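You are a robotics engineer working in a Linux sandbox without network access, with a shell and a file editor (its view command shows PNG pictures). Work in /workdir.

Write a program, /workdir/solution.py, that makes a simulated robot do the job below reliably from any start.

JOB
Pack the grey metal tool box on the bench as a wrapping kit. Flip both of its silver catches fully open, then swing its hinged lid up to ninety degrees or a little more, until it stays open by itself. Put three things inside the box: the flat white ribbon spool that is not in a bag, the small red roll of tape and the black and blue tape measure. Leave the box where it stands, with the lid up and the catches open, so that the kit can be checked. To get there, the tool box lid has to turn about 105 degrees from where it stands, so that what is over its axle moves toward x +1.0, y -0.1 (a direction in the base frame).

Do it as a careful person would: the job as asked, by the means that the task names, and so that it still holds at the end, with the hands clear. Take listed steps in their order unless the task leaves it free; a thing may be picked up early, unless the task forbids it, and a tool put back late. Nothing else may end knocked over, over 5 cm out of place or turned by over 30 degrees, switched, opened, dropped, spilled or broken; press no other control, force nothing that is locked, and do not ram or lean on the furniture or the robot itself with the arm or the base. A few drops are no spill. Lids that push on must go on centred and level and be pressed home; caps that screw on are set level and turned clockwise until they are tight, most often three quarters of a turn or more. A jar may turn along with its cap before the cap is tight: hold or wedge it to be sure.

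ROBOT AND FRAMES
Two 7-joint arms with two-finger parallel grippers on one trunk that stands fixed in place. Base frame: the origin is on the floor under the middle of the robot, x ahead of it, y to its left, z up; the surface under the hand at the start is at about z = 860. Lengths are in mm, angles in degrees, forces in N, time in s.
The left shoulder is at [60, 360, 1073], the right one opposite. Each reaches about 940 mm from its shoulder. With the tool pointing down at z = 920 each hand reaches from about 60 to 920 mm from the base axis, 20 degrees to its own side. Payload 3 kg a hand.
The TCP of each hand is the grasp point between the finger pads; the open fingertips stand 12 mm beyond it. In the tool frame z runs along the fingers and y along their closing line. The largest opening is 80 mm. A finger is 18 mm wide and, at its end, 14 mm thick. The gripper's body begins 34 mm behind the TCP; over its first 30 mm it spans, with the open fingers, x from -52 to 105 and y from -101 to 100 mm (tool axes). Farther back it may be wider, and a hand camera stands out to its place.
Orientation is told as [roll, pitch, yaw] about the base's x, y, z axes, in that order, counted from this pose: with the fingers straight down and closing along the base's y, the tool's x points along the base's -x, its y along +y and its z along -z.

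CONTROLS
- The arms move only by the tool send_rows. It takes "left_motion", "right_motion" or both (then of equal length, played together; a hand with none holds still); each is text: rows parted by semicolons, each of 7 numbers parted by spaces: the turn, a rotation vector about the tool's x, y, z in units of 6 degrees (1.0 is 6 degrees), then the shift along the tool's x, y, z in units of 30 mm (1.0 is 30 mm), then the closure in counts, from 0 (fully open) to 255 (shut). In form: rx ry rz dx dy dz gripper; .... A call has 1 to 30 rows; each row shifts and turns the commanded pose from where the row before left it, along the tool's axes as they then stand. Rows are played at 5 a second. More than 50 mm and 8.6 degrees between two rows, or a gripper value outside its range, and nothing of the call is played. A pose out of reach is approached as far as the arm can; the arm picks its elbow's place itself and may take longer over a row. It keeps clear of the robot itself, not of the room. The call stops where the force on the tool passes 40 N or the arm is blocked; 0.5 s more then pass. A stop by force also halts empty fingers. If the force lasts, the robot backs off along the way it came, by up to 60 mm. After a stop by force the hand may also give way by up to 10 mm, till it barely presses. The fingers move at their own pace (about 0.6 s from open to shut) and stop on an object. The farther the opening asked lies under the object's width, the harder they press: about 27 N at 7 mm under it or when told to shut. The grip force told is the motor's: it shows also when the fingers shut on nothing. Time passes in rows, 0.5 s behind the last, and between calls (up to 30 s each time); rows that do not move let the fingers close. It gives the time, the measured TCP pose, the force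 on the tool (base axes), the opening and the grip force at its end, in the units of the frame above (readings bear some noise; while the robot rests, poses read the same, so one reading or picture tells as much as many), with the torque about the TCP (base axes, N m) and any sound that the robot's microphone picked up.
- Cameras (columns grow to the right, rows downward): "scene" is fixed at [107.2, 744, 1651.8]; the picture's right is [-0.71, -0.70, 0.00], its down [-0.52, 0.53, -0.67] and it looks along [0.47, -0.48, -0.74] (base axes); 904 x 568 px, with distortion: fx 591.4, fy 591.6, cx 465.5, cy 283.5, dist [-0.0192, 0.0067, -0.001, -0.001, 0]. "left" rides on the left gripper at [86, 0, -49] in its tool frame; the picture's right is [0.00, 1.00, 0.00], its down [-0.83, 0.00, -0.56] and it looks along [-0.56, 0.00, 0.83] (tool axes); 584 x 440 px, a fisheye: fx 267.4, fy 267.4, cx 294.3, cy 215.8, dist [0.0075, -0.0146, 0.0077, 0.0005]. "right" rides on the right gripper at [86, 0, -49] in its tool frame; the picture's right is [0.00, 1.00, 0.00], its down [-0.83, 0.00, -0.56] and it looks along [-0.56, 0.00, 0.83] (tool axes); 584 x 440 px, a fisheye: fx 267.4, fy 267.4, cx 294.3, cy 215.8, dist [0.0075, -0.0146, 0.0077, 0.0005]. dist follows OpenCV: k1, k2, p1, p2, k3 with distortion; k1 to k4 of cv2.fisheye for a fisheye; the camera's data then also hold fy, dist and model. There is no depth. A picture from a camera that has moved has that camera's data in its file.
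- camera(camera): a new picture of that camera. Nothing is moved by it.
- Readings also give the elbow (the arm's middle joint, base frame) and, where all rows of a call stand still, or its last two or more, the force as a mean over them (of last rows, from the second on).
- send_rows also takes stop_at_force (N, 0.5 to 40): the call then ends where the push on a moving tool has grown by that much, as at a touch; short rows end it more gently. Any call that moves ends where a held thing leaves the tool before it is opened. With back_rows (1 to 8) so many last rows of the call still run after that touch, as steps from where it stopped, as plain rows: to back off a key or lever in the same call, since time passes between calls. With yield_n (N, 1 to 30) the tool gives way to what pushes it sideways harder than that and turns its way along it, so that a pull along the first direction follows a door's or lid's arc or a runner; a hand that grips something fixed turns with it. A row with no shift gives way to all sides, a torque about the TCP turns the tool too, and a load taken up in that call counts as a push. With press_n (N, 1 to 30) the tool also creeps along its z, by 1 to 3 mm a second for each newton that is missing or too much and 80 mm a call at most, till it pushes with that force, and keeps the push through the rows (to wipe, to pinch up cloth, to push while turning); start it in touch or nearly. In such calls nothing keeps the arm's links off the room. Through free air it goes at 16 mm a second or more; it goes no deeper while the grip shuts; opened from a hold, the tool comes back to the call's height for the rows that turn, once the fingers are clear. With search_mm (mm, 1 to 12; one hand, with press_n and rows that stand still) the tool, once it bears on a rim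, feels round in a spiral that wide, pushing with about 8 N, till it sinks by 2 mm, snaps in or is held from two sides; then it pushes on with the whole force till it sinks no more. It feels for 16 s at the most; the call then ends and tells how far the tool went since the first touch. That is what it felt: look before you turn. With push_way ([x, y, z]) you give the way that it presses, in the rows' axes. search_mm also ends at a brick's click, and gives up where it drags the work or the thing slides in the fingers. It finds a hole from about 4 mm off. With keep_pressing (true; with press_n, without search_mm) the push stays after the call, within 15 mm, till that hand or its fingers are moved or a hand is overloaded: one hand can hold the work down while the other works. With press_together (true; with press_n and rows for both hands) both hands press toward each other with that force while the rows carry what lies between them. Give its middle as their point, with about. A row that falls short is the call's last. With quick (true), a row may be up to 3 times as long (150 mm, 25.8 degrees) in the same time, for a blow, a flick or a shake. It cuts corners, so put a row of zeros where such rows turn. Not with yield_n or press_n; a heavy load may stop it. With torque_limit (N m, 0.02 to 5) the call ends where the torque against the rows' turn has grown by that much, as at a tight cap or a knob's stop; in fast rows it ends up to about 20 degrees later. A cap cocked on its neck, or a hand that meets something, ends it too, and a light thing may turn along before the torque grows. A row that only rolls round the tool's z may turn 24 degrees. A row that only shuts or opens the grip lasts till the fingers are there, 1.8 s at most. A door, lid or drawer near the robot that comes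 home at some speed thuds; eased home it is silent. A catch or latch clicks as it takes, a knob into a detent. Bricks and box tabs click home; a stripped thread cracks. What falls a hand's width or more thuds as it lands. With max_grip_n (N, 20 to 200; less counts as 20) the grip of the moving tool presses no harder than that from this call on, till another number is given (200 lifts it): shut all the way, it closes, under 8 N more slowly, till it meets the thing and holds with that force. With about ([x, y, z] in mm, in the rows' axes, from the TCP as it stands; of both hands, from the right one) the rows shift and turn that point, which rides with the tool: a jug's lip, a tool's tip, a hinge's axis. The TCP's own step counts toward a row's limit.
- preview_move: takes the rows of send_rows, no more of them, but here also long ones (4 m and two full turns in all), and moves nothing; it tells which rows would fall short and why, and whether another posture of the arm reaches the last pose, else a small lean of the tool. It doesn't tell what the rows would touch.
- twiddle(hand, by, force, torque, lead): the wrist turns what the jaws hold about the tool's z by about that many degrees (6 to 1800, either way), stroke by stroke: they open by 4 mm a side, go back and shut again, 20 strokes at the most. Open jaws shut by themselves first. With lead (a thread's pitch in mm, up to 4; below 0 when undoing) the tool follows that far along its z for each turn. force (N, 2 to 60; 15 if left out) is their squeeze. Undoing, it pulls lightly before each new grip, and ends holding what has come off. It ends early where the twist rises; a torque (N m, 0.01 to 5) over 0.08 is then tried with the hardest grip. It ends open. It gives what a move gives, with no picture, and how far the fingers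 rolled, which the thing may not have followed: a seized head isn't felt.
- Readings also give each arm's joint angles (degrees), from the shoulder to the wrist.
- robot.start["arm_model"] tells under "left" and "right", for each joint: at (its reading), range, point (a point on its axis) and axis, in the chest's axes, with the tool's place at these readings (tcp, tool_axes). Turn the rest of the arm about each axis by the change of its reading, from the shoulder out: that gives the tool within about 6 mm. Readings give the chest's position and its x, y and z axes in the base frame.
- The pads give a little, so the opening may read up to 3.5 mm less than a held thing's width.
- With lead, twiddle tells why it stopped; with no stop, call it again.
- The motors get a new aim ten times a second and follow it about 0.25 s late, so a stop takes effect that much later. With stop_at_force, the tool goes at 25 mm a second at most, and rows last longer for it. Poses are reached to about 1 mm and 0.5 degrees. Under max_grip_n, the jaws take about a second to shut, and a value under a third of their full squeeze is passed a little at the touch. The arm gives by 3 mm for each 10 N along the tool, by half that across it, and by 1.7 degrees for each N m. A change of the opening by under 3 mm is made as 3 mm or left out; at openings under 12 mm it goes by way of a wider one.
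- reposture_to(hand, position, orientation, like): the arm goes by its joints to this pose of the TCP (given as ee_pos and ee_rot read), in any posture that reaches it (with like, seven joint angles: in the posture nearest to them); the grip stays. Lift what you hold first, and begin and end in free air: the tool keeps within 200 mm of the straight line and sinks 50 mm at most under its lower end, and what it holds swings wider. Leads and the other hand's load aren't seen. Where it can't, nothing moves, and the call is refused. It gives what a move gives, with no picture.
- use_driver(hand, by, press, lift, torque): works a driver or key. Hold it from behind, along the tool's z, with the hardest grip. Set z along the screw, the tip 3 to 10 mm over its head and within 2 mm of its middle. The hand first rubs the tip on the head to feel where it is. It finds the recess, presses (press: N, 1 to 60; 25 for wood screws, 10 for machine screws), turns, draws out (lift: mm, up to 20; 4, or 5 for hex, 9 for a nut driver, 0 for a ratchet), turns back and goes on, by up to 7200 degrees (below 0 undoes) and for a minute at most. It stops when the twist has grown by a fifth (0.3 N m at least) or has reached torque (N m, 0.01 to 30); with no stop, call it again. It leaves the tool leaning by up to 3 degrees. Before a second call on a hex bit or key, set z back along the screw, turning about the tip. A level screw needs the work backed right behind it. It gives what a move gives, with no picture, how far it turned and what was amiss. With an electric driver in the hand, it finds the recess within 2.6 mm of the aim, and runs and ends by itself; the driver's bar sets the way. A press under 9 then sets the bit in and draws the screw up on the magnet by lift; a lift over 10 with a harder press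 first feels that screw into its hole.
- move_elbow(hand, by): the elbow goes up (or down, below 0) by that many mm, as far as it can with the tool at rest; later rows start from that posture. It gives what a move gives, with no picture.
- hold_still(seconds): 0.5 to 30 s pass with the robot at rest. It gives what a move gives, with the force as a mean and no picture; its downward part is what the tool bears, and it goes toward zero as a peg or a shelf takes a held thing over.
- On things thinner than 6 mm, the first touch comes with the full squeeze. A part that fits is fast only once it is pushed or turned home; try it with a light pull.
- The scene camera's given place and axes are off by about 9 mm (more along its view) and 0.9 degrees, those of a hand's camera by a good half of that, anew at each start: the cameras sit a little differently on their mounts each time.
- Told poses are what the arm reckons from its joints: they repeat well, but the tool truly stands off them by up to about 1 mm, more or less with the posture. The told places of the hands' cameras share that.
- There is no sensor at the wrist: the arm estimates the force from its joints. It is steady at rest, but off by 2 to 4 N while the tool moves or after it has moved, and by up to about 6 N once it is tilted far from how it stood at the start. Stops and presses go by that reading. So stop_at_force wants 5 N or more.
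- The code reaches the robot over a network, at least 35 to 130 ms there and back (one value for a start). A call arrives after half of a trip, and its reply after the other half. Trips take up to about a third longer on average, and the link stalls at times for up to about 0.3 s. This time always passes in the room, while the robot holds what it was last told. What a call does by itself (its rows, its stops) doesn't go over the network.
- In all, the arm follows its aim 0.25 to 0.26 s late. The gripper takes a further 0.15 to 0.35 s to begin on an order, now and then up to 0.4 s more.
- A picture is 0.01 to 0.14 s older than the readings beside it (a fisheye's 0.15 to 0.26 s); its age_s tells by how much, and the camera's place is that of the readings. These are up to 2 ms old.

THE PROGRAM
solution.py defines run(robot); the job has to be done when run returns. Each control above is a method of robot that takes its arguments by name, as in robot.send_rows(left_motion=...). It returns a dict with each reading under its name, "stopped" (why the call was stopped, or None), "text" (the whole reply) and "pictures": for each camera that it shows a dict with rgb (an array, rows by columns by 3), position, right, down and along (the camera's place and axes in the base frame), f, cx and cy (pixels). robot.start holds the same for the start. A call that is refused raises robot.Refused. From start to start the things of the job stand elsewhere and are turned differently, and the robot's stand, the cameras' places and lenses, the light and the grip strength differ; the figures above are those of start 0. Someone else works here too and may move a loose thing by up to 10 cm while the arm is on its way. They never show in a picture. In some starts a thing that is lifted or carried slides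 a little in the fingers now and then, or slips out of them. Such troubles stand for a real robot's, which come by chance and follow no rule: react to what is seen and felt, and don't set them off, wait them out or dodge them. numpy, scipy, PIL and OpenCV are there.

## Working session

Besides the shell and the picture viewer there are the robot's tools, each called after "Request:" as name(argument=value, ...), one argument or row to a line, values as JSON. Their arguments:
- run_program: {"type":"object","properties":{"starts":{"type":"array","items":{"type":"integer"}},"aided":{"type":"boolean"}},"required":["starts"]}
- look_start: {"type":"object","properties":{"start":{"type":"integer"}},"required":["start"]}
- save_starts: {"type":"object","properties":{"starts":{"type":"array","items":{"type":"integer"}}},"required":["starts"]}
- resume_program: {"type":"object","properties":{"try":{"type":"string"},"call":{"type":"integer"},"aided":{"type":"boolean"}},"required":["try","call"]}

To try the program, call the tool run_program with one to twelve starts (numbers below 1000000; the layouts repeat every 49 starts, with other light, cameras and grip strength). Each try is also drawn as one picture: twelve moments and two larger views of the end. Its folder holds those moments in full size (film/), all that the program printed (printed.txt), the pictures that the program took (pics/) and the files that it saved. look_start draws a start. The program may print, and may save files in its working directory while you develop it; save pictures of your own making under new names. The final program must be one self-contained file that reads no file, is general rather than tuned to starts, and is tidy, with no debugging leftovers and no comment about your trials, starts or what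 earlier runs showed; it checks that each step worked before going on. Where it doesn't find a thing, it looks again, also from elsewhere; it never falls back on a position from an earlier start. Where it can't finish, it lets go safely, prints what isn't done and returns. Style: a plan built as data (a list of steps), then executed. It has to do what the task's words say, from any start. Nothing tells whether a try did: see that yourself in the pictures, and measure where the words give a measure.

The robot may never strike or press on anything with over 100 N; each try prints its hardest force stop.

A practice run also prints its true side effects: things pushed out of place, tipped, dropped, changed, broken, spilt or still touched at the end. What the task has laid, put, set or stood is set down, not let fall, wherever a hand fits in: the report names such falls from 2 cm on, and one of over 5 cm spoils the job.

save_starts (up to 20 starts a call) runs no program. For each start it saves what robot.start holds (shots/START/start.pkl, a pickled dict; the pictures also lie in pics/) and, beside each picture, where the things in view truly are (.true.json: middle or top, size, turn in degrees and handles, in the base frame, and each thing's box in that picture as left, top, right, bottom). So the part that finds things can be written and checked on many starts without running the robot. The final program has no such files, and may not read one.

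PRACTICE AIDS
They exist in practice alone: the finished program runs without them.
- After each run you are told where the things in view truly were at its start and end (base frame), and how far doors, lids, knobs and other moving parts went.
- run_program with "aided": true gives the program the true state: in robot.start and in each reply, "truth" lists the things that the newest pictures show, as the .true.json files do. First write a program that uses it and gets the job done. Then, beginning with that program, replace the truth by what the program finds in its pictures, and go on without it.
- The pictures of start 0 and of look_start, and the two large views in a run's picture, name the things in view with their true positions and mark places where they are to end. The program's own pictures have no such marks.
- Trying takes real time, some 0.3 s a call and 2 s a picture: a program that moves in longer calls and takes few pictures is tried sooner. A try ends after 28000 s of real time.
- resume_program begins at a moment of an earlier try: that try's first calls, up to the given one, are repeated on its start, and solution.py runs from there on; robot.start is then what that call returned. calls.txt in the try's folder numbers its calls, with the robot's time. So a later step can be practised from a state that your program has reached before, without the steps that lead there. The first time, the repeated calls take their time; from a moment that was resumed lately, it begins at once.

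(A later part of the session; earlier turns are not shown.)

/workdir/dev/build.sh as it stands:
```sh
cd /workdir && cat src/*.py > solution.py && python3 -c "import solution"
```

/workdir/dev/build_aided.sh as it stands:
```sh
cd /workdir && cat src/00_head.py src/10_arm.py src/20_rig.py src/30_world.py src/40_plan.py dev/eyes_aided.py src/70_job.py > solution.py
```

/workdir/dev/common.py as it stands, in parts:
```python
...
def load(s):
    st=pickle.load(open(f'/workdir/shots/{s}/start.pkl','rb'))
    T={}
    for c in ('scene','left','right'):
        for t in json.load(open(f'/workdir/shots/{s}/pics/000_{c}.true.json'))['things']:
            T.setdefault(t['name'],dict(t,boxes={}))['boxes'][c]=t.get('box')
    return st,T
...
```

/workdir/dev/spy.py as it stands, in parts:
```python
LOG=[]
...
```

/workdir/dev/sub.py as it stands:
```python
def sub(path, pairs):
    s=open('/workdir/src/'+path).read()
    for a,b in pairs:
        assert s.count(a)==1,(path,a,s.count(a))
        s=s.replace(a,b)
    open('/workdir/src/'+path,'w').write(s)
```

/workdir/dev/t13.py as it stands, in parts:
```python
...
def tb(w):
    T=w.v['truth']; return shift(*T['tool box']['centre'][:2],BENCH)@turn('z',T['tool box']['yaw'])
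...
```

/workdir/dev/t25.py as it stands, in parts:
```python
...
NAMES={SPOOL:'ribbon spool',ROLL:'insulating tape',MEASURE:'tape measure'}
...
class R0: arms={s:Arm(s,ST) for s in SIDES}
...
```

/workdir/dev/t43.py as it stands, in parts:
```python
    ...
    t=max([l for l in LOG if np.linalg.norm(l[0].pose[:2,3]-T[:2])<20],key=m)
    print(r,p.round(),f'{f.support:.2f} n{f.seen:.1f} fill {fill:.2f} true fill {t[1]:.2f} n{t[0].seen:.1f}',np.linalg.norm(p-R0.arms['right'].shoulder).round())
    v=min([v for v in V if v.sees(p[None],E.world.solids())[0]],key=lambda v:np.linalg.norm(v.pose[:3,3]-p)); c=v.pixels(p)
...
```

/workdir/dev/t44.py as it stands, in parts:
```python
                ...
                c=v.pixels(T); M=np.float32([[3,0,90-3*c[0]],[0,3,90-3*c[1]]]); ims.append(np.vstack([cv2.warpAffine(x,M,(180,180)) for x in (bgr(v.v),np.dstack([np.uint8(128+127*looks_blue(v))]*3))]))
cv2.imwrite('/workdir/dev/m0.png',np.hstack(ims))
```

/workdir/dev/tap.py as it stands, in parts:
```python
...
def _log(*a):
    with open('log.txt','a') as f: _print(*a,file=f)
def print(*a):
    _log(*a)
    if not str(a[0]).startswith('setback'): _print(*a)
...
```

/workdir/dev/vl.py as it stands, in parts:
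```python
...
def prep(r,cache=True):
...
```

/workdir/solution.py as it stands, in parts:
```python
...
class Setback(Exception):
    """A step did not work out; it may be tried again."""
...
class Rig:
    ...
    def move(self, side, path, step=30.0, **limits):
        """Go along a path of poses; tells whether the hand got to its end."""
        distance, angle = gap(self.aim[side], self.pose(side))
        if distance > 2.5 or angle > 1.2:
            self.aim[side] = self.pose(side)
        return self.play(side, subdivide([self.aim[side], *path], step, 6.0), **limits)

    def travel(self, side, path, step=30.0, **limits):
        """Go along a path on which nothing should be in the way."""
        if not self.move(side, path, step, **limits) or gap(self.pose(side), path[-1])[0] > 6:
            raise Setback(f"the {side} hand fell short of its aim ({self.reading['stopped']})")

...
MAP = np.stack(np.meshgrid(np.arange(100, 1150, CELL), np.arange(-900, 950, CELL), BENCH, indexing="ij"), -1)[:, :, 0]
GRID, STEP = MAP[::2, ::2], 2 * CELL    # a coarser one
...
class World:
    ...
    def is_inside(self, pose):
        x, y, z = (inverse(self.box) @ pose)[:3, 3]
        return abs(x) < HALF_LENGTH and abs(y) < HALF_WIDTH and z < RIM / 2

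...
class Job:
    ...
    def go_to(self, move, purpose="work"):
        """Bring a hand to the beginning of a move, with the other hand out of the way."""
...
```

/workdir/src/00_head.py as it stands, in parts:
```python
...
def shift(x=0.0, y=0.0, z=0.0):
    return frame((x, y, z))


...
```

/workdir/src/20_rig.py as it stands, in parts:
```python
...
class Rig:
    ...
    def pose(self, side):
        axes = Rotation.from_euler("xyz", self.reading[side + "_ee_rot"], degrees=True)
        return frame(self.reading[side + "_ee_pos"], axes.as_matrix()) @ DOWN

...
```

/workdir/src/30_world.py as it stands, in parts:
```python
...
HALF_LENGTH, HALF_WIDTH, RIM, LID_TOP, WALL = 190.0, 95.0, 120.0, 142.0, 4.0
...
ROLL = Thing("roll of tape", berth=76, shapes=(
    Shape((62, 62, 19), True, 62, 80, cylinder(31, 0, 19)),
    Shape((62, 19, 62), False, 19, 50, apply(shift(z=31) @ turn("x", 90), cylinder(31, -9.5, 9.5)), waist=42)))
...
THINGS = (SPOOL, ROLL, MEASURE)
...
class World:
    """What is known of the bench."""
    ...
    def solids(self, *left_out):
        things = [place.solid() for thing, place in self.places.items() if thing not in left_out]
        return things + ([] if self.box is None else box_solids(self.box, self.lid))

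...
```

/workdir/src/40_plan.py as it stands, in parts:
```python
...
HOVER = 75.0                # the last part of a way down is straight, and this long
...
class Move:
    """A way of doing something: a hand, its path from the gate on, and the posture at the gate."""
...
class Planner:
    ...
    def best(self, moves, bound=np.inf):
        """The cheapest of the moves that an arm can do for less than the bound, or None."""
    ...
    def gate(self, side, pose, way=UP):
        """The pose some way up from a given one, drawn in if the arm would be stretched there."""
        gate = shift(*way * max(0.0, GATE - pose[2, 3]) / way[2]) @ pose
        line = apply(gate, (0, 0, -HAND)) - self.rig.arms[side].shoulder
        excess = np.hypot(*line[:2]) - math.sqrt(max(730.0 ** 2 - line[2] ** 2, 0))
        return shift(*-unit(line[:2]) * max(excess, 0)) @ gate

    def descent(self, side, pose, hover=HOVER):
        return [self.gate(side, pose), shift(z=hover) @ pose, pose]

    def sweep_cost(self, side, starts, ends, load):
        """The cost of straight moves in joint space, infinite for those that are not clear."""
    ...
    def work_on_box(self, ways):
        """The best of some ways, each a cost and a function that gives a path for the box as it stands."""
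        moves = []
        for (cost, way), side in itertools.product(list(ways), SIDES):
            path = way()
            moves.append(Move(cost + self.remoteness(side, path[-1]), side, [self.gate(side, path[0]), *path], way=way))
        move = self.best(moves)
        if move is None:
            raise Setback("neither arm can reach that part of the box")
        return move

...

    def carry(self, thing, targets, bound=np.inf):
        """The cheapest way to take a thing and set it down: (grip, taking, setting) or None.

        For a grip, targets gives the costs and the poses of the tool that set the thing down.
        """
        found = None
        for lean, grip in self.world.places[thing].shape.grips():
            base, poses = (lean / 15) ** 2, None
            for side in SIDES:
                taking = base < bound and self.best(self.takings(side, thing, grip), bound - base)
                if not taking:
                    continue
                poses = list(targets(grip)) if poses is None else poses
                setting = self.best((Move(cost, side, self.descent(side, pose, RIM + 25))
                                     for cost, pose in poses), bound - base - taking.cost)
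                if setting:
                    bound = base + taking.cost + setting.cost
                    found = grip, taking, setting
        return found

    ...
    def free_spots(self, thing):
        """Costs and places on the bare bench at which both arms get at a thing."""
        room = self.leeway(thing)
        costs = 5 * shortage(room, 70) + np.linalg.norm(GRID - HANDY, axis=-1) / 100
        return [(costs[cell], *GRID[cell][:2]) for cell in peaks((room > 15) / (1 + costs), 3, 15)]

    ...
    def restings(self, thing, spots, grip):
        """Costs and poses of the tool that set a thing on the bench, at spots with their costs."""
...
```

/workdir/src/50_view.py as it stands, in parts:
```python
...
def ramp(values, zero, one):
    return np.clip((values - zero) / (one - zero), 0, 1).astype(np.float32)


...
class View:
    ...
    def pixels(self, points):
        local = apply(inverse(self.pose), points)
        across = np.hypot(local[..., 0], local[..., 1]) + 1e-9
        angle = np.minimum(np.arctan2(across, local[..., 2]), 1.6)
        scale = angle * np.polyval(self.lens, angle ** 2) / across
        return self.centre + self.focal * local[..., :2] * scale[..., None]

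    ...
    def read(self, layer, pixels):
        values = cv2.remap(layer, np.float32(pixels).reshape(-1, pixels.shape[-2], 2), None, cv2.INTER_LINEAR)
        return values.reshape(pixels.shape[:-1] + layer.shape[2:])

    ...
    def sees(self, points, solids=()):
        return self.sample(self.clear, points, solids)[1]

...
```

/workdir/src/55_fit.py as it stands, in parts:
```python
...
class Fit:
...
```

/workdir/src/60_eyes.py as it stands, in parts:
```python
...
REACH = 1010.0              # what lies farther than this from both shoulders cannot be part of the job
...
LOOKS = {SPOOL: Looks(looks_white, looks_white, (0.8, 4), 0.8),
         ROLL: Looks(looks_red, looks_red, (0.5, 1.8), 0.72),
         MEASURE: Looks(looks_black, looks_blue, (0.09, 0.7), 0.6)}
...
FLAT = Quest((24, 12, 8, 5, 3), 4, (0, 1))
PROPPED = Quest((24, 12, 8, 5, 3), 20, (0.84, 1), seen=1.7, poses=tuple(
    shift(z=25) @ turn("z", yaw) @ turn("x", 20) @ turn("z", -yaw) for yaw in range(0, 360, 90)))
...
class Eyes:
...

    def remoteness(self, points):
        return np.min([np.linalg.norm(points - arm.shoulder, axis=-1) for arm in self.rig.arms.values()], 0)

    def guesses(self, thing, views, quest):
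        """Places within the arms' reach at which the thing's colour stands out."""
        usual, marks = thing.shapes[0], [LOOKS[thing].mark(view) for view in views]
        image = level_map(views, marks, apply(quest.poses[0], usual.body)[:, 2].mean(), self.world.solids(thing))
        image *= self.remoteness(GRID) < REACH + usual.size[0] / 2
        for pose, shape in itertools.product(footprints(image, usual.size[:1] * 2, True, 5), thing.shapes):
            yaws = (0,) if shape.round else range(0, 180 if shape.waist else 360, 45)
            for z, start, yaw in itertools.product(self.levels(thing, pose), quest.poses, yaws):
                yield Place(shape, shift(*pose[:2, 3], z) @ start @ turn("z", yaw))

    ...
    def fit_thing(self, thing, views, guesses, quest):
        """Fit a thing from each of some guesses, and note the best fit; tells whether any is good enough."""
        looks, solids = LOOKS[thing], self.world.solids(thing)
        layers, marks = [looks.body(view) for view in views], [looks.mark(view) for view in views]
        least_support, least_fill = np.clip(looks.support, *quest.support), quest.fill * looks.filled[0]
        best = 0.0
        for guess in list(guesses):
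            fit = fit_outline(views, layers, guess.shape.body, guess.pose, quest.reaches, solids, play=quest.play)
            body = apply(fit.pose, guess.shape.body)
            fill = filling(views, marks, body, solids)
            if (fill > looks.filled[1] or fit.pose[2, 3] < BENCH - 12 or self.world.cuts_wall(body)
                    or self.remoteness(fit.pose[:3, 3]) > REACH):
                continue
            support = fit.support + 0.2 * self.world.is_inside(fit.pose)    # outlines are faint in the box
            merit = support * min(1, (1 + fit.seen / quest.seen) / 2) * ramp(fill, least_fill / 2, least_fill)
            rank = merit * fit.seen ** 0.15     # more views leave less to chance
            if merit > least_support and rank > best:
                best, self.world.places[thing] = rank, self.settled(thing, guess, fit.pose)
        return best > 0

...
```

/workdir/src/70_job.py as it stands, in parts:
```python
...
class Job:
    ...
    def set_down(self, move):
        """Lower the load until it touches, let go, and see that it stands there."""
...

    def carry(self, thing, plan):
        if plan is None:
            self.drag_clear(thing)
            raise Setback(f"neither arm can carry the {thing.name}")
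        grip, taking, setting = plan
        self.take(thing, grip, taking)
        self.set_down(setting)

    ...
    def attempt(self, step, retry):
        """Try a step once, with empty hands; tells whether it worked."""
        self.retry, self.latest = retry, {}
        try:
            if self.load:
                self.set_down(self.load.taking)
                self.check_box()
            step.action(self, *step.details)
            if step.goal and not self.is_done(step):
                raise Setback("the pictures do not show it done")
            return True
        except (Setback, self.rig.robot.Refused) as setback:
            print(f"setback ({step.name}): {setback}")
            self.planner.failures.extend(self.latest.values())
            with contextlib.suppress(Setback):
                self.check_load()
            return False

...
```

```bash
cd /workdir && cat dev/spy.py; sed -n 1,12p dev/t25.py; cat > dev/t45.py <<'E'
exec(open('/workdir/dev/t25.py').read().split("if __name__=='__main__':")[0]); exec(open('/workdir/dev/spy.py').read())
import glob,os
for d in sorted(glob.glob('/workdir/runs/'+sys.argv[1])):
    r=os.path.basename(d); W=prep(r); V=W[:9]; out=r[9:]
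    for th in THINGS:
        E=Eyes(R0,World()); E.world.box=tb(W[0]); T=np.array(V[-1].v['truth'][NAMES[th]]['centre'])
        LOG.clear(); ok=E.fit_thing(th,V,E.guesses(th,V,FLAT),FLAT)
        m=lambda l:l[0].support*min(1,.5+l[0].seen/1.6)*ramp(l[1],LOOKS[th].filled[0]/2,LOOKS[th].filled[0])*(l[1]<=LOOKS[th].filled[1])
        G=[l for l in LOG if np.linalg.norm(l[0].pose[:2,3]-T[:2])<20]; B=[l for l in LOG if np.linalg.norm(l[0].pose[:2,3]-T[:2])>60 and E.remoteness(l[0].pose[:3,3])<REACH]
        f,fill=max(G,key=m) if G else (Fit(0,0,0),0); b=max(B,key=m) if B else (Fit(0,0,0),0)
        out+=f' | {f.support:.2f} f{fill:.2f} {"" if ok else "MISS"} vs {b[0].support:.2f} f{b[1]:.2f} m{m(b):.2f}'
    print(out,flush=True)
E
(python3 dev/t45.py '020_*' | grep '|' > /tmp/a.txt &  python3 dev/t45.py '021_*' | grep '|' > /tmp/b.txt; wait); cat /tmp/a.txt /tmp/b.txt
```

```text
LOG=[]
_fo,_fl=fit_outline,filling
def fit_outline(*a,**k):
    f=_fo(*a,**k); LOG.append([f,None]); return f
def filling(*a,**k):
    v=_fl(*a,**k); LOG[-1][1]=v; return v
exec(open('/workdir/dev/t13.py').read().split("if __name__")[0])
NAMES={SPOOL:'ribbon spool',ROLL:'insulating tape',MEASURE:'tape measure'}
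ST=load(0)[0]
class R0: arms={s:Arm(s,ST) for s in SIDES}
def tplace(th,w):
    tr=w.v['truth'][NAMES[th]]; return Place(th.shapes[int(tr['tilt']>60)],shift(*tr['centre'][:2],tr['foot_top_z'][0])@turn('z',tr['yaw']))
def show(th,T,found):
    good=[f for f in found if f[1] and gap(f[1].pose,T.pose)[0]<25 and f[1].shape is T.shape]; bad=[f for f in found if f[1] and not any(f is g for g in good)]
    s=''
    if good:
        m,p=max(good,key=lambda f:f[0]); s+=f'{m:.2f} {(p.pose-T.pose)[:3,3].round(1)}'+('' if p.shape.round else f' {(err(T.pose,p.pose)[2]+90)%180-90:.0f}')
    else: s+='MISS'
196 | 0.95 f2.40  vs 0.39 f1.89 m0.39 | 0.95 f1.03  vs 0.71 f1.18 m0.71 | 0.91 f0.17  vs 0.42 f0.05 m0.03
225 | 0.93 f2.44  vs 0.35 f1.77 m0.35 | 0.93 f1.04  vs 0.30 f0.32 m0.09 | 0.70 f0.16  vs 0.50 f0.02 m0.00
226 | 0.98 f2.57  vs 0.36 f1.95 m0.36 | 1.00 f0.93  vs 0.00 f0.00 m0.00 | 0.84 f0.19  vs 0.45 f0.07 m0.29
227 | 0.96 f2.37  vs 0.36 f1.90 m0.36 | 0.99 f1.03  vs 0.10 f0.15 m0.00 | 0.86 f0.18  vs 0.36 f0.06 m0.13
228 | 0.97 f2.41  vs 0.38 f1.89 m0.38 | 0.99 f0.97  vs 0.00 f0.00 m0.00 | 0.83 f0.19  vs 0.40 f0.05 m0.08
229 | 0.97 f2.54  vs 0.38 f1.74 m0.38 | 1.00 f0.99  vs 0.36 f0.35 m0.15 | 0.90 f0.20  vs 0.38 f0.06 m0.14
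230 | 0.98 f2.36  vs 0.33 f1.96 m0.33 | 0.97 f0.97  vs 0.09 f0.27 m0.01 | 0.65 f0.16  vs 0.45 f0.03 m0.00
231 | 0.97 f2.43  vs 0.34 f1.85 m0.34 | 0.99 f0.98  vs 0.38 f0.36 m0.17 | 0.86 f0.17  vs 0.42 f0.03 m0.00
232 | 0.97 f2.30  vs 0.36 f1.63 m0.36 | 0.99 f1.09  vs 0.83 f1.45 m0.83 | 0.78 f0.25  vs 0.39 f0.07 m0.23
233 | 0.98 f2.53  vs 0.36 f2.10 m0.36 | 0.99 f1.04  vs 0.16 f0.33 m0.05 | 0.80 f0.23  vs 0.58 f0.06 m0.16
234 | 0.97 f2.55  vs 0.41 f1.91 m0.41 | 1.00 f0.94  vs 0.79 f1.07 m0.79 | 0.61 f0.19  vs 0.31 f0.05 m0.05
235 | 0.87 f2.47  vs 0.31 f1.95 m0.31 | 0.95 f0.84  vs 0.43 f0.33 m0.14 | 0.89 f0.18  vs 0.38 f0.06 m0.09
236 | 0.97 f2.43  vs 0.33 f1.52 m0.33 | 0.97 f1.00  vs 0.52 f0.28 m0.06 | 0.90 f0.20  vs 0.59 f0.03 m0.00
237 | 0.96 f2.33  vs 0.33 f1.49 m0.33 | 0.99 f1.00  vs 0.35 f0.36 m0.15 | 0.90 f0.19  vs 0.50 f0.06 m0.21
238 | 0.98 f2.49  vs 0.37 f1.84 m0.37 | 1.00 f0.89  vs 0.25 f0.50 m0.25 | 0.73 f0.20  vs 0.46 f0.05 m0.04
239 | 0.98 f2.44  vs 0.47 f1.28 m0.47 | 1.00 f1.06  vs 0.43 f0.25 m0.01 | 0.78 f0.18  vs 0.46 f0.04 m0.00
240 | 0.98 f2.44  vs 0.34 f2.07 m0.34 | 1.00 f1.07  vs 0.43 f0.40 m0.26 | 0.79 f0.14  vs 0.47 f0.03 m0.00
241 | 0.98 f2.53  vs 0.37 f1.91 m0.37 | 0.98 f0.97  vs 0.39 f0.29 m0.07 | 0.85 f0.14  vs 0.54 f0.05 m0.05
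242 | 0.93 f2.37  vs 0.35 f1.77 m0.35 | 1.00 f1.07  vs 0.12 f0.40 m0.07 | 0.74 f0.17  vs 0.50 f0.02 m0.00
243 | 0.95 f2.46  vs 0.32 f2.00 m0.32 | 0.97 f0.93  vs 0.33 f0.30 m0.06 | 0.77 f0.20  vs 0.37 f0.05 m0.01
244 | 0.99 f2.37  vs 0.33 f1.68 m0.33 | 0.89 f0.86  vs 0.76 f1.14 m0.76 | 0.82 f0.15  vs 0.29 f0.05 m0.05
```

```bash
cd /workdir && cat > dev/t46.py <<'E'
exec(open('/workdir/dev/t25.py').read().split("if __name__=='__main__':")[0]); exec(open('/workdir/dev/spy.py').read())
ims=[]
for r,th in [('020_start196',ROLL),('020_start232',ROLL),('020_start234',ROLL),('021_start244',ROLL)]:
    W=prep(r); V=W[:9]; E=Eyes(R0,World()); E.world.box=tb(W[0]); T=np.array(V[-1].v['truth'][NAMES[th]]['centre'])
    LOG.clear(); G=list(E.guesses(th,V,FLAT)); E.fit_thing(th,V,G,FLAT)
    m=lambda l:l[0].support*min(1,.5+l[0].seen/1.6)*ramp(l[1],LOOKS[th].filled[0]/2,LOOKS[th].filled[0])*(l[1]<=LOOKS[th].filled[1])
    k=max([k for k,l in enumerate(LOG) if np.linalg.norm(l[0].pose[:2,3]-T[:2])>60 and E.remoteness(l[0].pose[:3,3])<REACH],key=lambda k:m(LOG[k])); f,fill=LOG[k]; p=f.pose[:3,3]
    t=max([l for l in LOG if np.linalg.norm(l[0].pose[:2,3]-T[:2])<20],key=m)
    print(r,p.round(),'shape',th.shapes.index(G[k].shape),f'{f.support:.2f} n{f.seen:.1f} fill {fill:.2f} true fill {t[1]:.2f} n{t[0].seen:.1f}',E.remoteness(p).round())
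    v=min([v for v in V if v.sees(p[None]+(0,0,20),E.world.solids())[0]],key=lambda v:np.linalg.norm(v.pose[:3,3]-p)); c=v.pixels(p)
    M=np.float32([[3,0,140-3*c[0]],[0,3,140-3*c[1]]]); ims.append(cv2.warpAffine(bgr(v.v),M,(280,280)))
cv2.imwrite('/workdir/dev/m0.png',np.hstack(ims))
E
python3 dev/t46.py
```

```text
020_start196 [ 654. -934.  863.] shape 0 0.71 n2.8 fill 1.18 true fill 1.03 n4.5 853.0
020_start232 [ 542. -916.  860.] shape 1 0.83 n1.3 fill 1.45 true fill 1.09 n4.9 766.0
020_start234 [ 657. -932.  863.] shape 0 0.79 n2.3 fill 1.07 true fill 0.94 n8.0 853.0
021_start244 [ 656. -937.  862.] shape 0 0.76 n2.0 fill 1.14 true fill 0.86 n5.8 856.0
```

View /workdir/dev/m0.png

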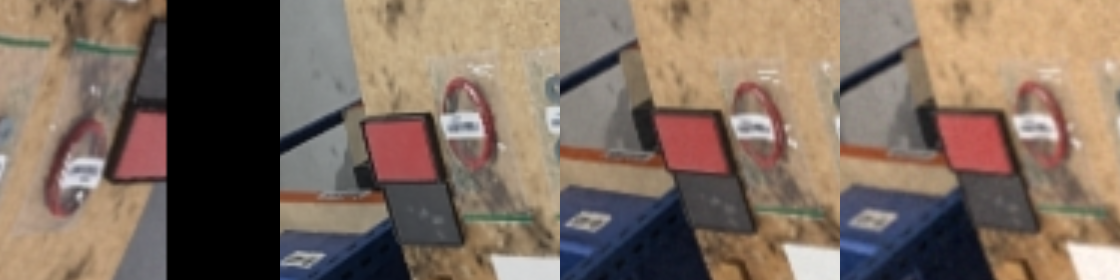

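```bash
cd /workdir && for t in "tape measure" "roll of tape" "ribbon spool"; do echo "$t"; grep -H "follow_thing $t" runs/019_*/log.txt runs/02[01]_*/log.txt | sed -E 's/runs\/0[0-9]+_start([0-9]+)\/log.txt: +/\1 /' | awk '{for(i=1;i<=NF;i++) if($i ~ /^s[01]\./) print substr($i,2), $0}' | sort -n | head -9 | cut -c1-120; done; echo; grep -H "find_thing" runs/019_*/log.txt runs/02[01]_*/log.txt | grep -v " v8 " | cut -c10-130
```

```text
tape measure
0.22 218 v32 follow_thing tape measure False [-1.8 -3.  -0. ] sh1 s0.22 tilt 90 at [571.0, -300.0, 880.0]
0.51 236 v38 follow_thing tape measure True [-2.9 -1.5  0.5] sh0 s0.51
0.53 233 v27 follow_thing tape measure True [-5.3  0.   0.5] sh0 s0.53
0.55 233 v24 follow_thing tape measure True [2.9 0.2 0.5] sh0 s0.55
0.55 237 v27 follow_thing tape measure True [0.6 0.7 0.5] sh0 s0.55
0.56 221 v27 follow_thing tape measure True [-1.  -4.   0.5] sh0 s0.56
0.56 230 v27 follow_thing tape measure True [3.3 1.2 0.5] sh0 s0.56
0.56 232 v31 follow_thing tape measure True [-4.1 -2.6  0.5] sh0 s0.56
0.57 223 v33 follow_thing tape measure True [ 1.7 -1.9  0.5] sh0 s0.57
roll of tape
0.00 217 v23 follow_thing roll of tape False [-26.5  82.7   0.5] sh0 s0.00 tilt 0 at [388.0, 368.0, 869.0]
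0.07 218 v20 follow_thing roll of tape False [-9.6 51.2  0.5] sh0 s0.07 tilt 0 at [287.0, 177.0, 869.0]
0.08 232 v20 follow_thing roll of tape False [-26.9 -55.4   0.5] sh0 s0.08 tilt 0 at [352.0, 448.0, 869.0]
0.84 223 v27 follow_thing roll of tape True [ 1.3 -1.6  0.5] sh0 s0.84
0.89 231 v23 follow_thing roll of tape True [ 2.9 -1.3  0.5] sh0 s0.89
0.89 233 v27 follow_thing roll of tape True [-1.8 -1.6  0.5] sh0 s0.89
0.91 236 v23 follow_thing roll of tape True [-1.   1.5  0.5] sh0 s0.91
0.91 236 v38 follow_thing roll of tape True [-2.   0.7  0.5] sh0 s0.91
0.92 217 v31 follow_thing roll of tape True [-0.1 -0.4 -0.5] sh0 s0.92
ribbon spool
0.74 220 v21 follow_thing ribbon spool True [-2.  -0.6 -7.5] sh0 s0.74 tilt 6 at [917.0, 445.0, 879.0]
0.80 231 v17 follow_thing ribbon spool True [ 1.5  0.7 -0.5] sh0 s0.80
0.91 225 v37 follow_thing ribbon spool True [ 0.5  2.2 -0.5] sh0 s0.91
0.92 220 v38 follow_thing ribbon spool True [-0.2  1.1 -0.5] sh0 s0.92
0.92 221 v16 follow_thing ribbon spool True [-0.8  1.  -0.5] sh0 s0.92
0.92 228 v16 follow_thing ribbon spool True [-1.5  0.2 -0.5] sh0 s0.92
0.92 244 v17 follow_thing ribbon spool True [-0.   0.5 -0.5] sh0 s0.92
0.93 235 v19 follow_thing ribbon spool True [-2.1 -0.3 -0.5] sh0 s0.93
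0.93 238 v16 follow_thing ribbon spool True [ 1.5 -0.1 -0.5] sh0 s0.93

start217/log.txt:  v25 find_thing roll of tape True [-0.5 -0.1  0.5] sh0 s1.00
start217/log.txt:  v35 find_thing tape measure True [0.4 0.5 0.5] sh0 s0.94
start218/log.txt:  v22 find_thing roll of tape True [-0.3  1.9  0.5] sh0 s1.00
start218/log.txt:  v29 find_thing tape measure True [-2.   0.8  0. ] sh1 s0.94
start218/log.txt:  v34 find_thing tape measure True [ 4.5 28.9 17.5] sh0 s0.68
start219/log.txt:  v25 find_thing tape measure True [-0.2  0.6  0.5] sh0 s0.94
start219/log.txt:  v29 find_thing tape measure True [ 1.2 -0.2  0.5] sh0 s0.93
start220/log.txt:  v19 find_thing ribbon spool True [ 0.3  0.2 -7.5] sh0 s0.93 tilt 6 at [917.0, 445.0, 879.0]
start220/log.txt:  v29 find_thing roll of tape True [-0.1  0.5  0.5] sh0 s1.00
start222/log.txt:  v18 find_thing tape measure True [ 0.1 -0.3  0.5] sh0 s0.84
start222/log.txt:  v32 find_thing roll of tape True [ 1.1 -0.3  0.5] sh0 s1.00
start222/log.txt:  v36 find_thing roll of tape True [-0.   0.8  0.5] sh0 s1.00
start222/log.txt:  v40 find_thing roll of tape True [0.1 0.1 0.5] sh0 s1.00
start224/log.txt:  v22 find_thing roll of tape True [-0.2  0.5  0.5] sh0 s1.00
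start196/log.txt:  v22 find_thing roll of tape True [-0.6 -0.1  0.5] sh0 s1.00
start225/log.txt:  v12 find_thing tape measure True [ 0.5 -0.8  0.5] sh0 s0.91
start229/log.txt:  v28 find_thing roll of tape True [0.6 1.3 0.5] sh0 s1.00
start229/log.txt:  v32 find_thing roll of tape True [1.1 0.9 0.5] sh0 s1.00
start229/log.txt:  v36 find_thing roll of tape True [0.9 1.8 0.5] sh0 s1.00
start232/log.txt:  v22 find_thing roll of tape True [0.  1.1 0.5] sh0 s1.00
start236/log.txt:  v25 find_thing roll of tape True [0.2 1.9 0.5] sh0 s1.00
start236/log.txt:  v32 find_thing tape measure True [0.8 1.1 0.5] sh0 s0.81
start239/log.txt:  v22 find_thing ribbon spool True [-1.8  0.6 -0.5] sh0 s1.00
start239/log.txt:  v29 find_thing roll of tape True [-1.3 -0.8  0.5] sh0 s1.00
start240/log.txt:  v25 find_thing roll of tape True [0.6 1.1 0.5] sh0 s1.00
start242/log.txt:  v22 find_thing roll of tape True [ 0.  -1.   0.5] sh0 s1.00
start243/log.txt:  v25 find_thing roll of tape True [0.3 0.  0.5] sh0 s1.00
```

```bash
cd /workdir && python3 - <<'E'
import sys; sys.path.insert(0,'dev')
from sub import sub
sub('60_eyes.py',[
('''    def remoteness(self, points):
        return np.min([np.linalg.norm(points - arm.shoulder, axis=-1) for arm in self.rig.arms.values()], 0)
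''','''    def is_in_reach(self, points, margin=0.0):
        """Whether points lie on the map and near enough to a shoulder."""
        on_map = ((MAP[0, 0] <= points) & (points <= MAP[-1, -1]))[..., :2].all(-1)
        distances = [np.linalg.norm(points - arm.shoulder, axis=-1) for arm in self.rig.arms.values()]
        return on_map & (np.min(distances, 0) < REACH + margin)
'''),
("image *= self.remoteness(GRID) < REACH + usual.size[0] / 2","image *= self.is_in_reach(GRID, usual.size[0] / 2)"),
("or self.remoteness(fit.pose[:3, 3]) > REACH):","or not self.is_in_reach(fit.pose[:3, 3])):"),
])
E
sh dev/build.sh; awk 'length>110{print FILENAME": "FNR": "length}' solution.py | wc -l; awk 'length>118{print FNR": "length": "$0}' solution.py; python3 -m pyflakes solution.py 2>&1 | head; python3 - <<'E'
import ast,re,collections
src=open('/workdir/solution.py').read(); t=ast.parse(src)
names=collections.Counter(re.findall(r'[A-Za-z_]\w*',src))
defs=set()
for n in ast.walk(t):
    if isinstance(n,(ast.FunctionDef,ast.ClassDef)): defs.add(n.name)
    if isinstance(n,ast.Name) and isinstance(n.ctx,ast.Store): defs.add(n.id)
    if isinstance(n,ast.Attribute) and isinstance(n.ctx,ast.Store): defs.add(n.attr)
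    if isinstance(n,ast.alias): defs.add((n.asname or n.name).split('.')[0])
print('once:',[d for d in defs if names[d]<2])
# unused locals / args
for f in ast.walk(t):
    if isinstance(f,ast.FunctionDef):
        st={n.id for n in ast.walk(f) if isinstance(n,ast.Name) and isinstance(n.ctx,ast.Store)}|{a.arg for a in f.args.args}
        ld={n.id for n in ast.walk(f) if isinstance(n,ast.Name) and isinstance(n.ctx,ast.Load)}
        u=st-ld-{'_'}
        if u: print(f.name,u)
E
grep -nE "start [0-9]|trial|earlier run|debug|truth|open\(" solution.py
```

```text
24
709: 120:             moves.append(Move(cost + self.remoteness(side, path[-1]), side, [self.gate(side, path[0]), *path], way=way))
1369: 119:         return any(self.fit_thing(thing, views, self.guesses(thing, views, quest), quest) for quest in (FLAT, PROPPED))
python3.13: No module named pyflakes
once: []
read {'self'}
catch_contrast {'self'}
493:    def is_catch_open(self, x):
```

```bash
cd /workdir && python3 - <<'E'
import sys; sys.path.insert(0,'dev')
from sub import sub
sub('40_plan.py',[
('''            path = way()
            moves.append(Move(cost + self.remoteness(side, path[-1]), side, [self.gate(side, path[0]), *path], way=way))
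''','''            path = way()
            path.insert(0, self.gate(side, path[0]))
            moves.append(Move(cost + self.remoteness(side, path[-1]), side, path, way=way))
'''),
('''    def carry(self, thing, targets, bound=np.inf):
''','''    def setting(self, side, poses, bound=np.inf):
        """The best move down to one of some poses, each with its cost, or None."""
        return self.best((Move(cost, side, self.descent(side, pose)) for cost, pose in poses), bound)

    def carry(self, thing, targets, bound=np.inf):
'''),
('''                setting = self.best((Move(cost, side, self.descent(side, pose, RIM + 25))
                                     for cost, pose in poses), bound - base - taking.cost)
''','''                setting = self.setting(side, poses, bound - base - taking.cost)
'''),
('''    def descent(self, side, pose, hover=HOVER):
        return [self.gate(side, pose), shift(z=hover) @ pose, pose]

''',''),
('''        return self.best((Move(cost, side, self.descent(side, pose)) for cost, pose in poses), bound)
''','''        return self.best((Move(cost, side, [self.gate(side, pose), shift(z=RIM + 25) @ pose, pose])
                          for cost, pose in poses), bound)
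'''),
])
sub('60_eyes.py',[
('''        return any(self.fit_thing(thing, views, self.guesses(thing, views, quest), quest) for quest in (FLAT, PROPPED))
''','''        return any(self.fit_thing(thing, views, self.guesses(thing, views, quest), quest)
                   for quest in (FLAT, PROPPED))
'''),
])
sub('70_job.py',[
('''    def carry(self, thing, plan):
''','''    def unload(self):
        """Set the load down on a free part of the bench, or else where it came from."""
        thing, taking = self.load.thing, self.load.taking
        poses = self.planner.restings(thing, self.planner.free_spots(thing), self.load.grip)
        self.set_down(self.planner.setting(taking.side, poses, bound=6) or taking)

    def carry(self, thing, plan):
'''),
("                self.set_down(self.load.taking)\n","                self.unload()\n"),
])
E
grep -n "descent" src/*.py; cat dev/inject.py | head -40; sh dev/build.sh
```

```text
_dropped=set(); _tr=Job.transit; _rng=np.random.default_rng()
def transit(self,side,joints):
    if self.load and self.load.taking.side==side and self.load.thing not in _dropped:
        self.come_up(); _dropped.add(self.load.thing)
        pts=apply(inverse(self.load.grip),self.world.places[self.load.thing].shape.points())
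        hops=[self.rig.joints(side)]+self.planner.route(side,joints,pts); f=_rng.uniform(0,len(hops)-1); k=int(f)
        for h in hops[1:k+1]: self.rig.hop(side,h)
        self.rig.hop(side,hops[k]+(f-k)*(hops[k+1]-hops[k])); self.rig.jaws(side,80); self.rig.jaws(side,0)
        self.check_load()
    _tr(self,side,joints)
Job.transit=transit
```

```bash
cd /workdir && cat > dev/inject2.py <<'E'

ATTEMPTS,ROUNDS=2,1
_failed=set(); _sd=Job.set_down
def set_down(self,move):
    th=self.load.thing
    if self.world.is_inside(move.path[-1]) and (th is ROLL or th not in _failed):
        _failed.add(th); gate,above,pose=move.path
        self.go_to(move); self.way_out=move.side,[above,gate]; self.rig.travel(move.side,[above]); self.rig.move(move.side,[shift(z=40)@pose],stop_at_force=7)
        raise Setback('forced')
    _log('  set_down at',move.path[-1][:3,3],'taking' if move is self.load.taking else '')
    _sd(self,move)
Job.set_down=set_down
E
cat src/*.py dev/tap.py dev/inject2.py > solution.py && python3 -c "import solution"
```

```text
(no output)
```

Request:
run_program(
  starts=[234,237],
  aided=true,
)

```text
start 234: the program ran to its end; ended at 563 s after 238 calls; force stops 0; side effects: none; picture: runs/024_start234/film.png
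truly, at the start (base frame, mm): left tool box catch middle [746.0, -172.0, 980.0], turned to 0.0 degrees (shut 0.0, open 80.0); right tool box catch middle [509.0, -131.0, 980.0], turned to 0.0 degrees (shut 0.0, open 80.0); tool box lid middle [604.0, -253.0, 1000.0], turned to -0.0 degrees (shut 0.0, open 105.0); ribbon spool middle [927.0, 447.0, 872.0], turned -90.0 degrees; insulating tape middle [502.0, 180.0, 869.0], turned 8.0 degrees; tool box middle [604.0, -253.0, 920.0], turned 170.0 degrees; tape measure middle [307.0, 269.0, 893.0], turned -83.0 degrees; small white box middle [698.0, 184.0, 890.0], turned -81.0 degrees; barcode scanner trigger middle [869.0, -378.0, 985.0], turned to -0.0 degrees (shut 0.0, open 12.0); barcode scanner middle [880.0, -410.0, 956.0], turned -160.0 degrees; parcel scale middle [670.0, -510.0, 869.0], turned -90.0 degrees; parcel scale tare button middle [584.0, -565.0, 879.0], slid to -0.0 (shut 0.0, open 2.0); bagged tool handle middle [648.0, 322.0, 871.0], turned -54.0 degrees; packing tape roll middle [854.0, 52.0, 896.0], turned -90.0 degrees; bagged pink case middle [854.0, 245.0, 876.0], turned -70.0 degrees
truly, at the end (base frame, mm): left tool box catch middle [759.0, -174.0, 959.0], turned to 80.0 degrees (shut 0.0, open 80.0); right tool box catch middle [522.0, -133.0, 959.0], turned to 80.0 degrees (shut 0.0, open 80.0); tool box lid middle [580.0, -394.0, 1069.0], turned to 105.0 degrees (shut 0.0, open 105.0); ribbon spool middle [714.0, -261.0, 876.0], turned 114.0 degrees; insulating tape middle [441.0, 49.0, 869.0], turned -12.0 degrees; tool box middle [604.0, -253.0, 920.0], turned 170.0 degrees; tape measure middle [609.0, -239.0, 897.0], turned -99.0 degrees
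truly, parts that move: left tool box catch turns from 0 (shut) to 80 (open) degrees: 0 at the start, 0 to 80 on the way, 80 at the end; right tool box catch turns from 0 (shut) to 80 (open) degrees: 0 at the start, 0 to 80 on the way, 80 at the end; tool box lid turns from 0 (shut) to 105 (open) degrees: -0 at the start, -0 to 105 on the way, 105 at the end; barcode scanner trigger turns from 0 (shut) to 12 (open) degrees: -0 at the start, -0 to -0 on the way, -0 at the end; parcel scale tare button slides from 0 (shut) to 2 (open) mm: -0 at the start, -0 to -0 on the way, -0 at the end; right carton flap turns from 0 (shut) to 190 (open) degrees: -0 at the start, -0 to -0 on the way, -0 at the end; clamshell lid turns from 0 (shut) to 170 (open) degrees: -0 at the start, -0 to -0 on the way, -0 at the end
not done: pack the roll of tape

start 237: the program ran to its end; ended at 574 s after 237 calls; force stops 0; side effects: none; picture: runs/024_start237/film.png
truly, at the start (base frame, mm): left tool box catch middle [677.0, -304.0, 980.0], turned to 0.0 degrees (shut 0.0, open 80.0); right tool box catch middle [662.0, -65.0, 980.0], turned to 0.0 degrees (shut 0.0, open 80.0); tool box lid middle [565.0, -185.0, 1000.0], turned to -0.0 degrees (shut 0.0, open 105.0); ribbon spool middle [827.0, 397.0, 872.0], turned -90.0 degrees; insulating tape middle [388.0, 363.0, 869.0], turned -101.0 degrees; tool box middle [565.0, -185.0, 920.0], turned 94.0 degrees; tape measure middle [434.0, 48.0, 893.0], turned -5.0 degrees; small white box middle [598.0, 134.0, 890.0], turned -81.0 degrees; barcode scanner trigger middle [769.0, -428.0, 985.0], turned to -0.0 degrees (shut 0.0, open 12.0); barcode scanner middle [780.0, -460.0, 956.0], turned -160.0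 degrees; bagged tool handle middle [548.0, 272.0, 871.0], turned -54.0 degrees; packing tape roll middle [754.0, 2.0, 896.0], turned -90.0 degrees; bagged pink case middle [754.0, 195.0, 876.0], turned -70.0 degrees; parcel scale middle [570.0, -560.0, 869.0], turned -90.0 degrees
truly, at the end (base frame, mm): left tool box catch middle [678.0, -316.0, 959.0], turned to 80.0 degrees (shut 0.0, open 80.0); right tool box catch middle [662.0, -77.0, 959.0], turned to 80.0 degrees (shut 0.0, open 80.0); tool box lid middle [422.0, -193.0, 1069.0], turned to 105.0 degrees (shut 0.0, open 105.0); ribbon spool middle [569.0, -106.0, 876.0], turned 44.0 degrees; tool box top [565.0, -184.0, 864.0], turned 94.0 degrees; insulating tape middle [389.0, 179.0, 869.0], turned 123.0 degrees; tool box middle [565.0, -184.0, 920.0], turned 94.0 degrees; tape measure middle [565.0, -226.0, 897.0], turned 176.0 degrees
truly, parts that move: left tool box catch turns from 0 (shut) to 80 (open) degrees: 0 at the start, 0 to 80 on the way, 80 at the end; right tool box catch turns from 0 (shut) to 80 (open) degrees: 0 at the start, 0 to 80 on the way, 80 at the end; tool box lid turns from 0 (shut) to 105 (open) degrees: -0 at the start, -0 to 105 on the way, 105 at the end; barcode scanner trigger turns from 0 (shut) to 12 (open) degrees: -0 at the start, -0 to -0 on the way, -0 at the end; parcel scale tare button slides from 0 (shut) to 2 (open) mm: -0 at the start, -0 to -0 on the way, -0 at the end; right carton flap turns from 0 (shut) to 190 (open) degrees: -0 at the start, -0 to -0 on the way, -0 at the end; left carton flap turns from 0 (shut) to 190 (open) degrees: -0 at the start, -0 to -0 on the way, -0 at the end; clamshell lid turns from 0 (shut) to 170 (open) degrees: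 -0 at the start, -0 to -0 on the way, -0 at the end
not done: pack the roll of tape
```

```bash
cd /workdir && for d in runs/024_*; do echo $d; grep -E "set_down|setback|attempt|not done|False" $d/log.txt | cut -c1-110 | tail -n +6; done
```

```text
runs/024_start234
setback (pack the ribbon spool): forced
  v17 attempt == pack the ribbon spool False t=205
  set_down at [452.5  -3.5 877.8] 
  set_down at [ 673.3 -254.7  880.9] 
  v23 attempt == pack the ribbon spool True t=295
  v25 follow_thing roll of tape False [ 91.6 -28.4   0.5] sh0 s0.00 tilt 0 at [412.0, 209.0, 869.0]
setback (pack the roll of tape): the roll of tape is not where it was
  v25 attempt == pack the roll of tape False t=312
setback (pack the roll of tape): forced
  v29 attempt == pack the roll of tape False t=375
  set_down at [440.  48. 875.] 
setback (pack the tape measure): forced
  v34 attempt == pack the tape measure False t=449
  set_down at [396. 172. 907.] 
  set_down at [ 609.  -234.6  911. ] 
  v40 attempt == pack the tape measure True t=535
  v43 attempt == check the kit True t=557
  v43 attempt == take the hands away True t=563
not done: pack the roll of tape
runs/024_start237
setback (pack the ribbon spool): forced
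  v17 attempt == pack the ribbon spool False t=200
  set_down at [395.5 171.5 876.9] 
  set_down at [ 572.8 -146.6  880.9] 
  v23 attempt == pack the ribbon spool True t=305
setback (pack the roll of tape): forced
  v25 attempt == pack the roll of tape False t=358
  set_down at [420.  160.  877.8] 
setback (pack the roll of tape): the right hand fell short of its aim (stopped in row 9 (right hand): the held
  v30 attempt == pack the roll of tape False t=419
setback (pack the tape measure): forced
  v32 attempt == pack the tape measure False t=462
  set_down at [440.  84. 907.] 
  set_down at [ 563.1 -226.8  911. ] 
  v38 attempt == pack the tape measure True t=549
  v41 attempt == check the kit True t=566
  v41 attempt == take the hands away True t=574
not done: pack the roll of tape
```

```bash
cd /workdir && sh dev/build.sh && wc -l solution.py && md5sum solution.py && grep -cE "pickle|_log|truth" solution.py
```

```text
1748 solution.py
c0487d9a514ba3ab528e57d3a45346cf  solution.py
0
```

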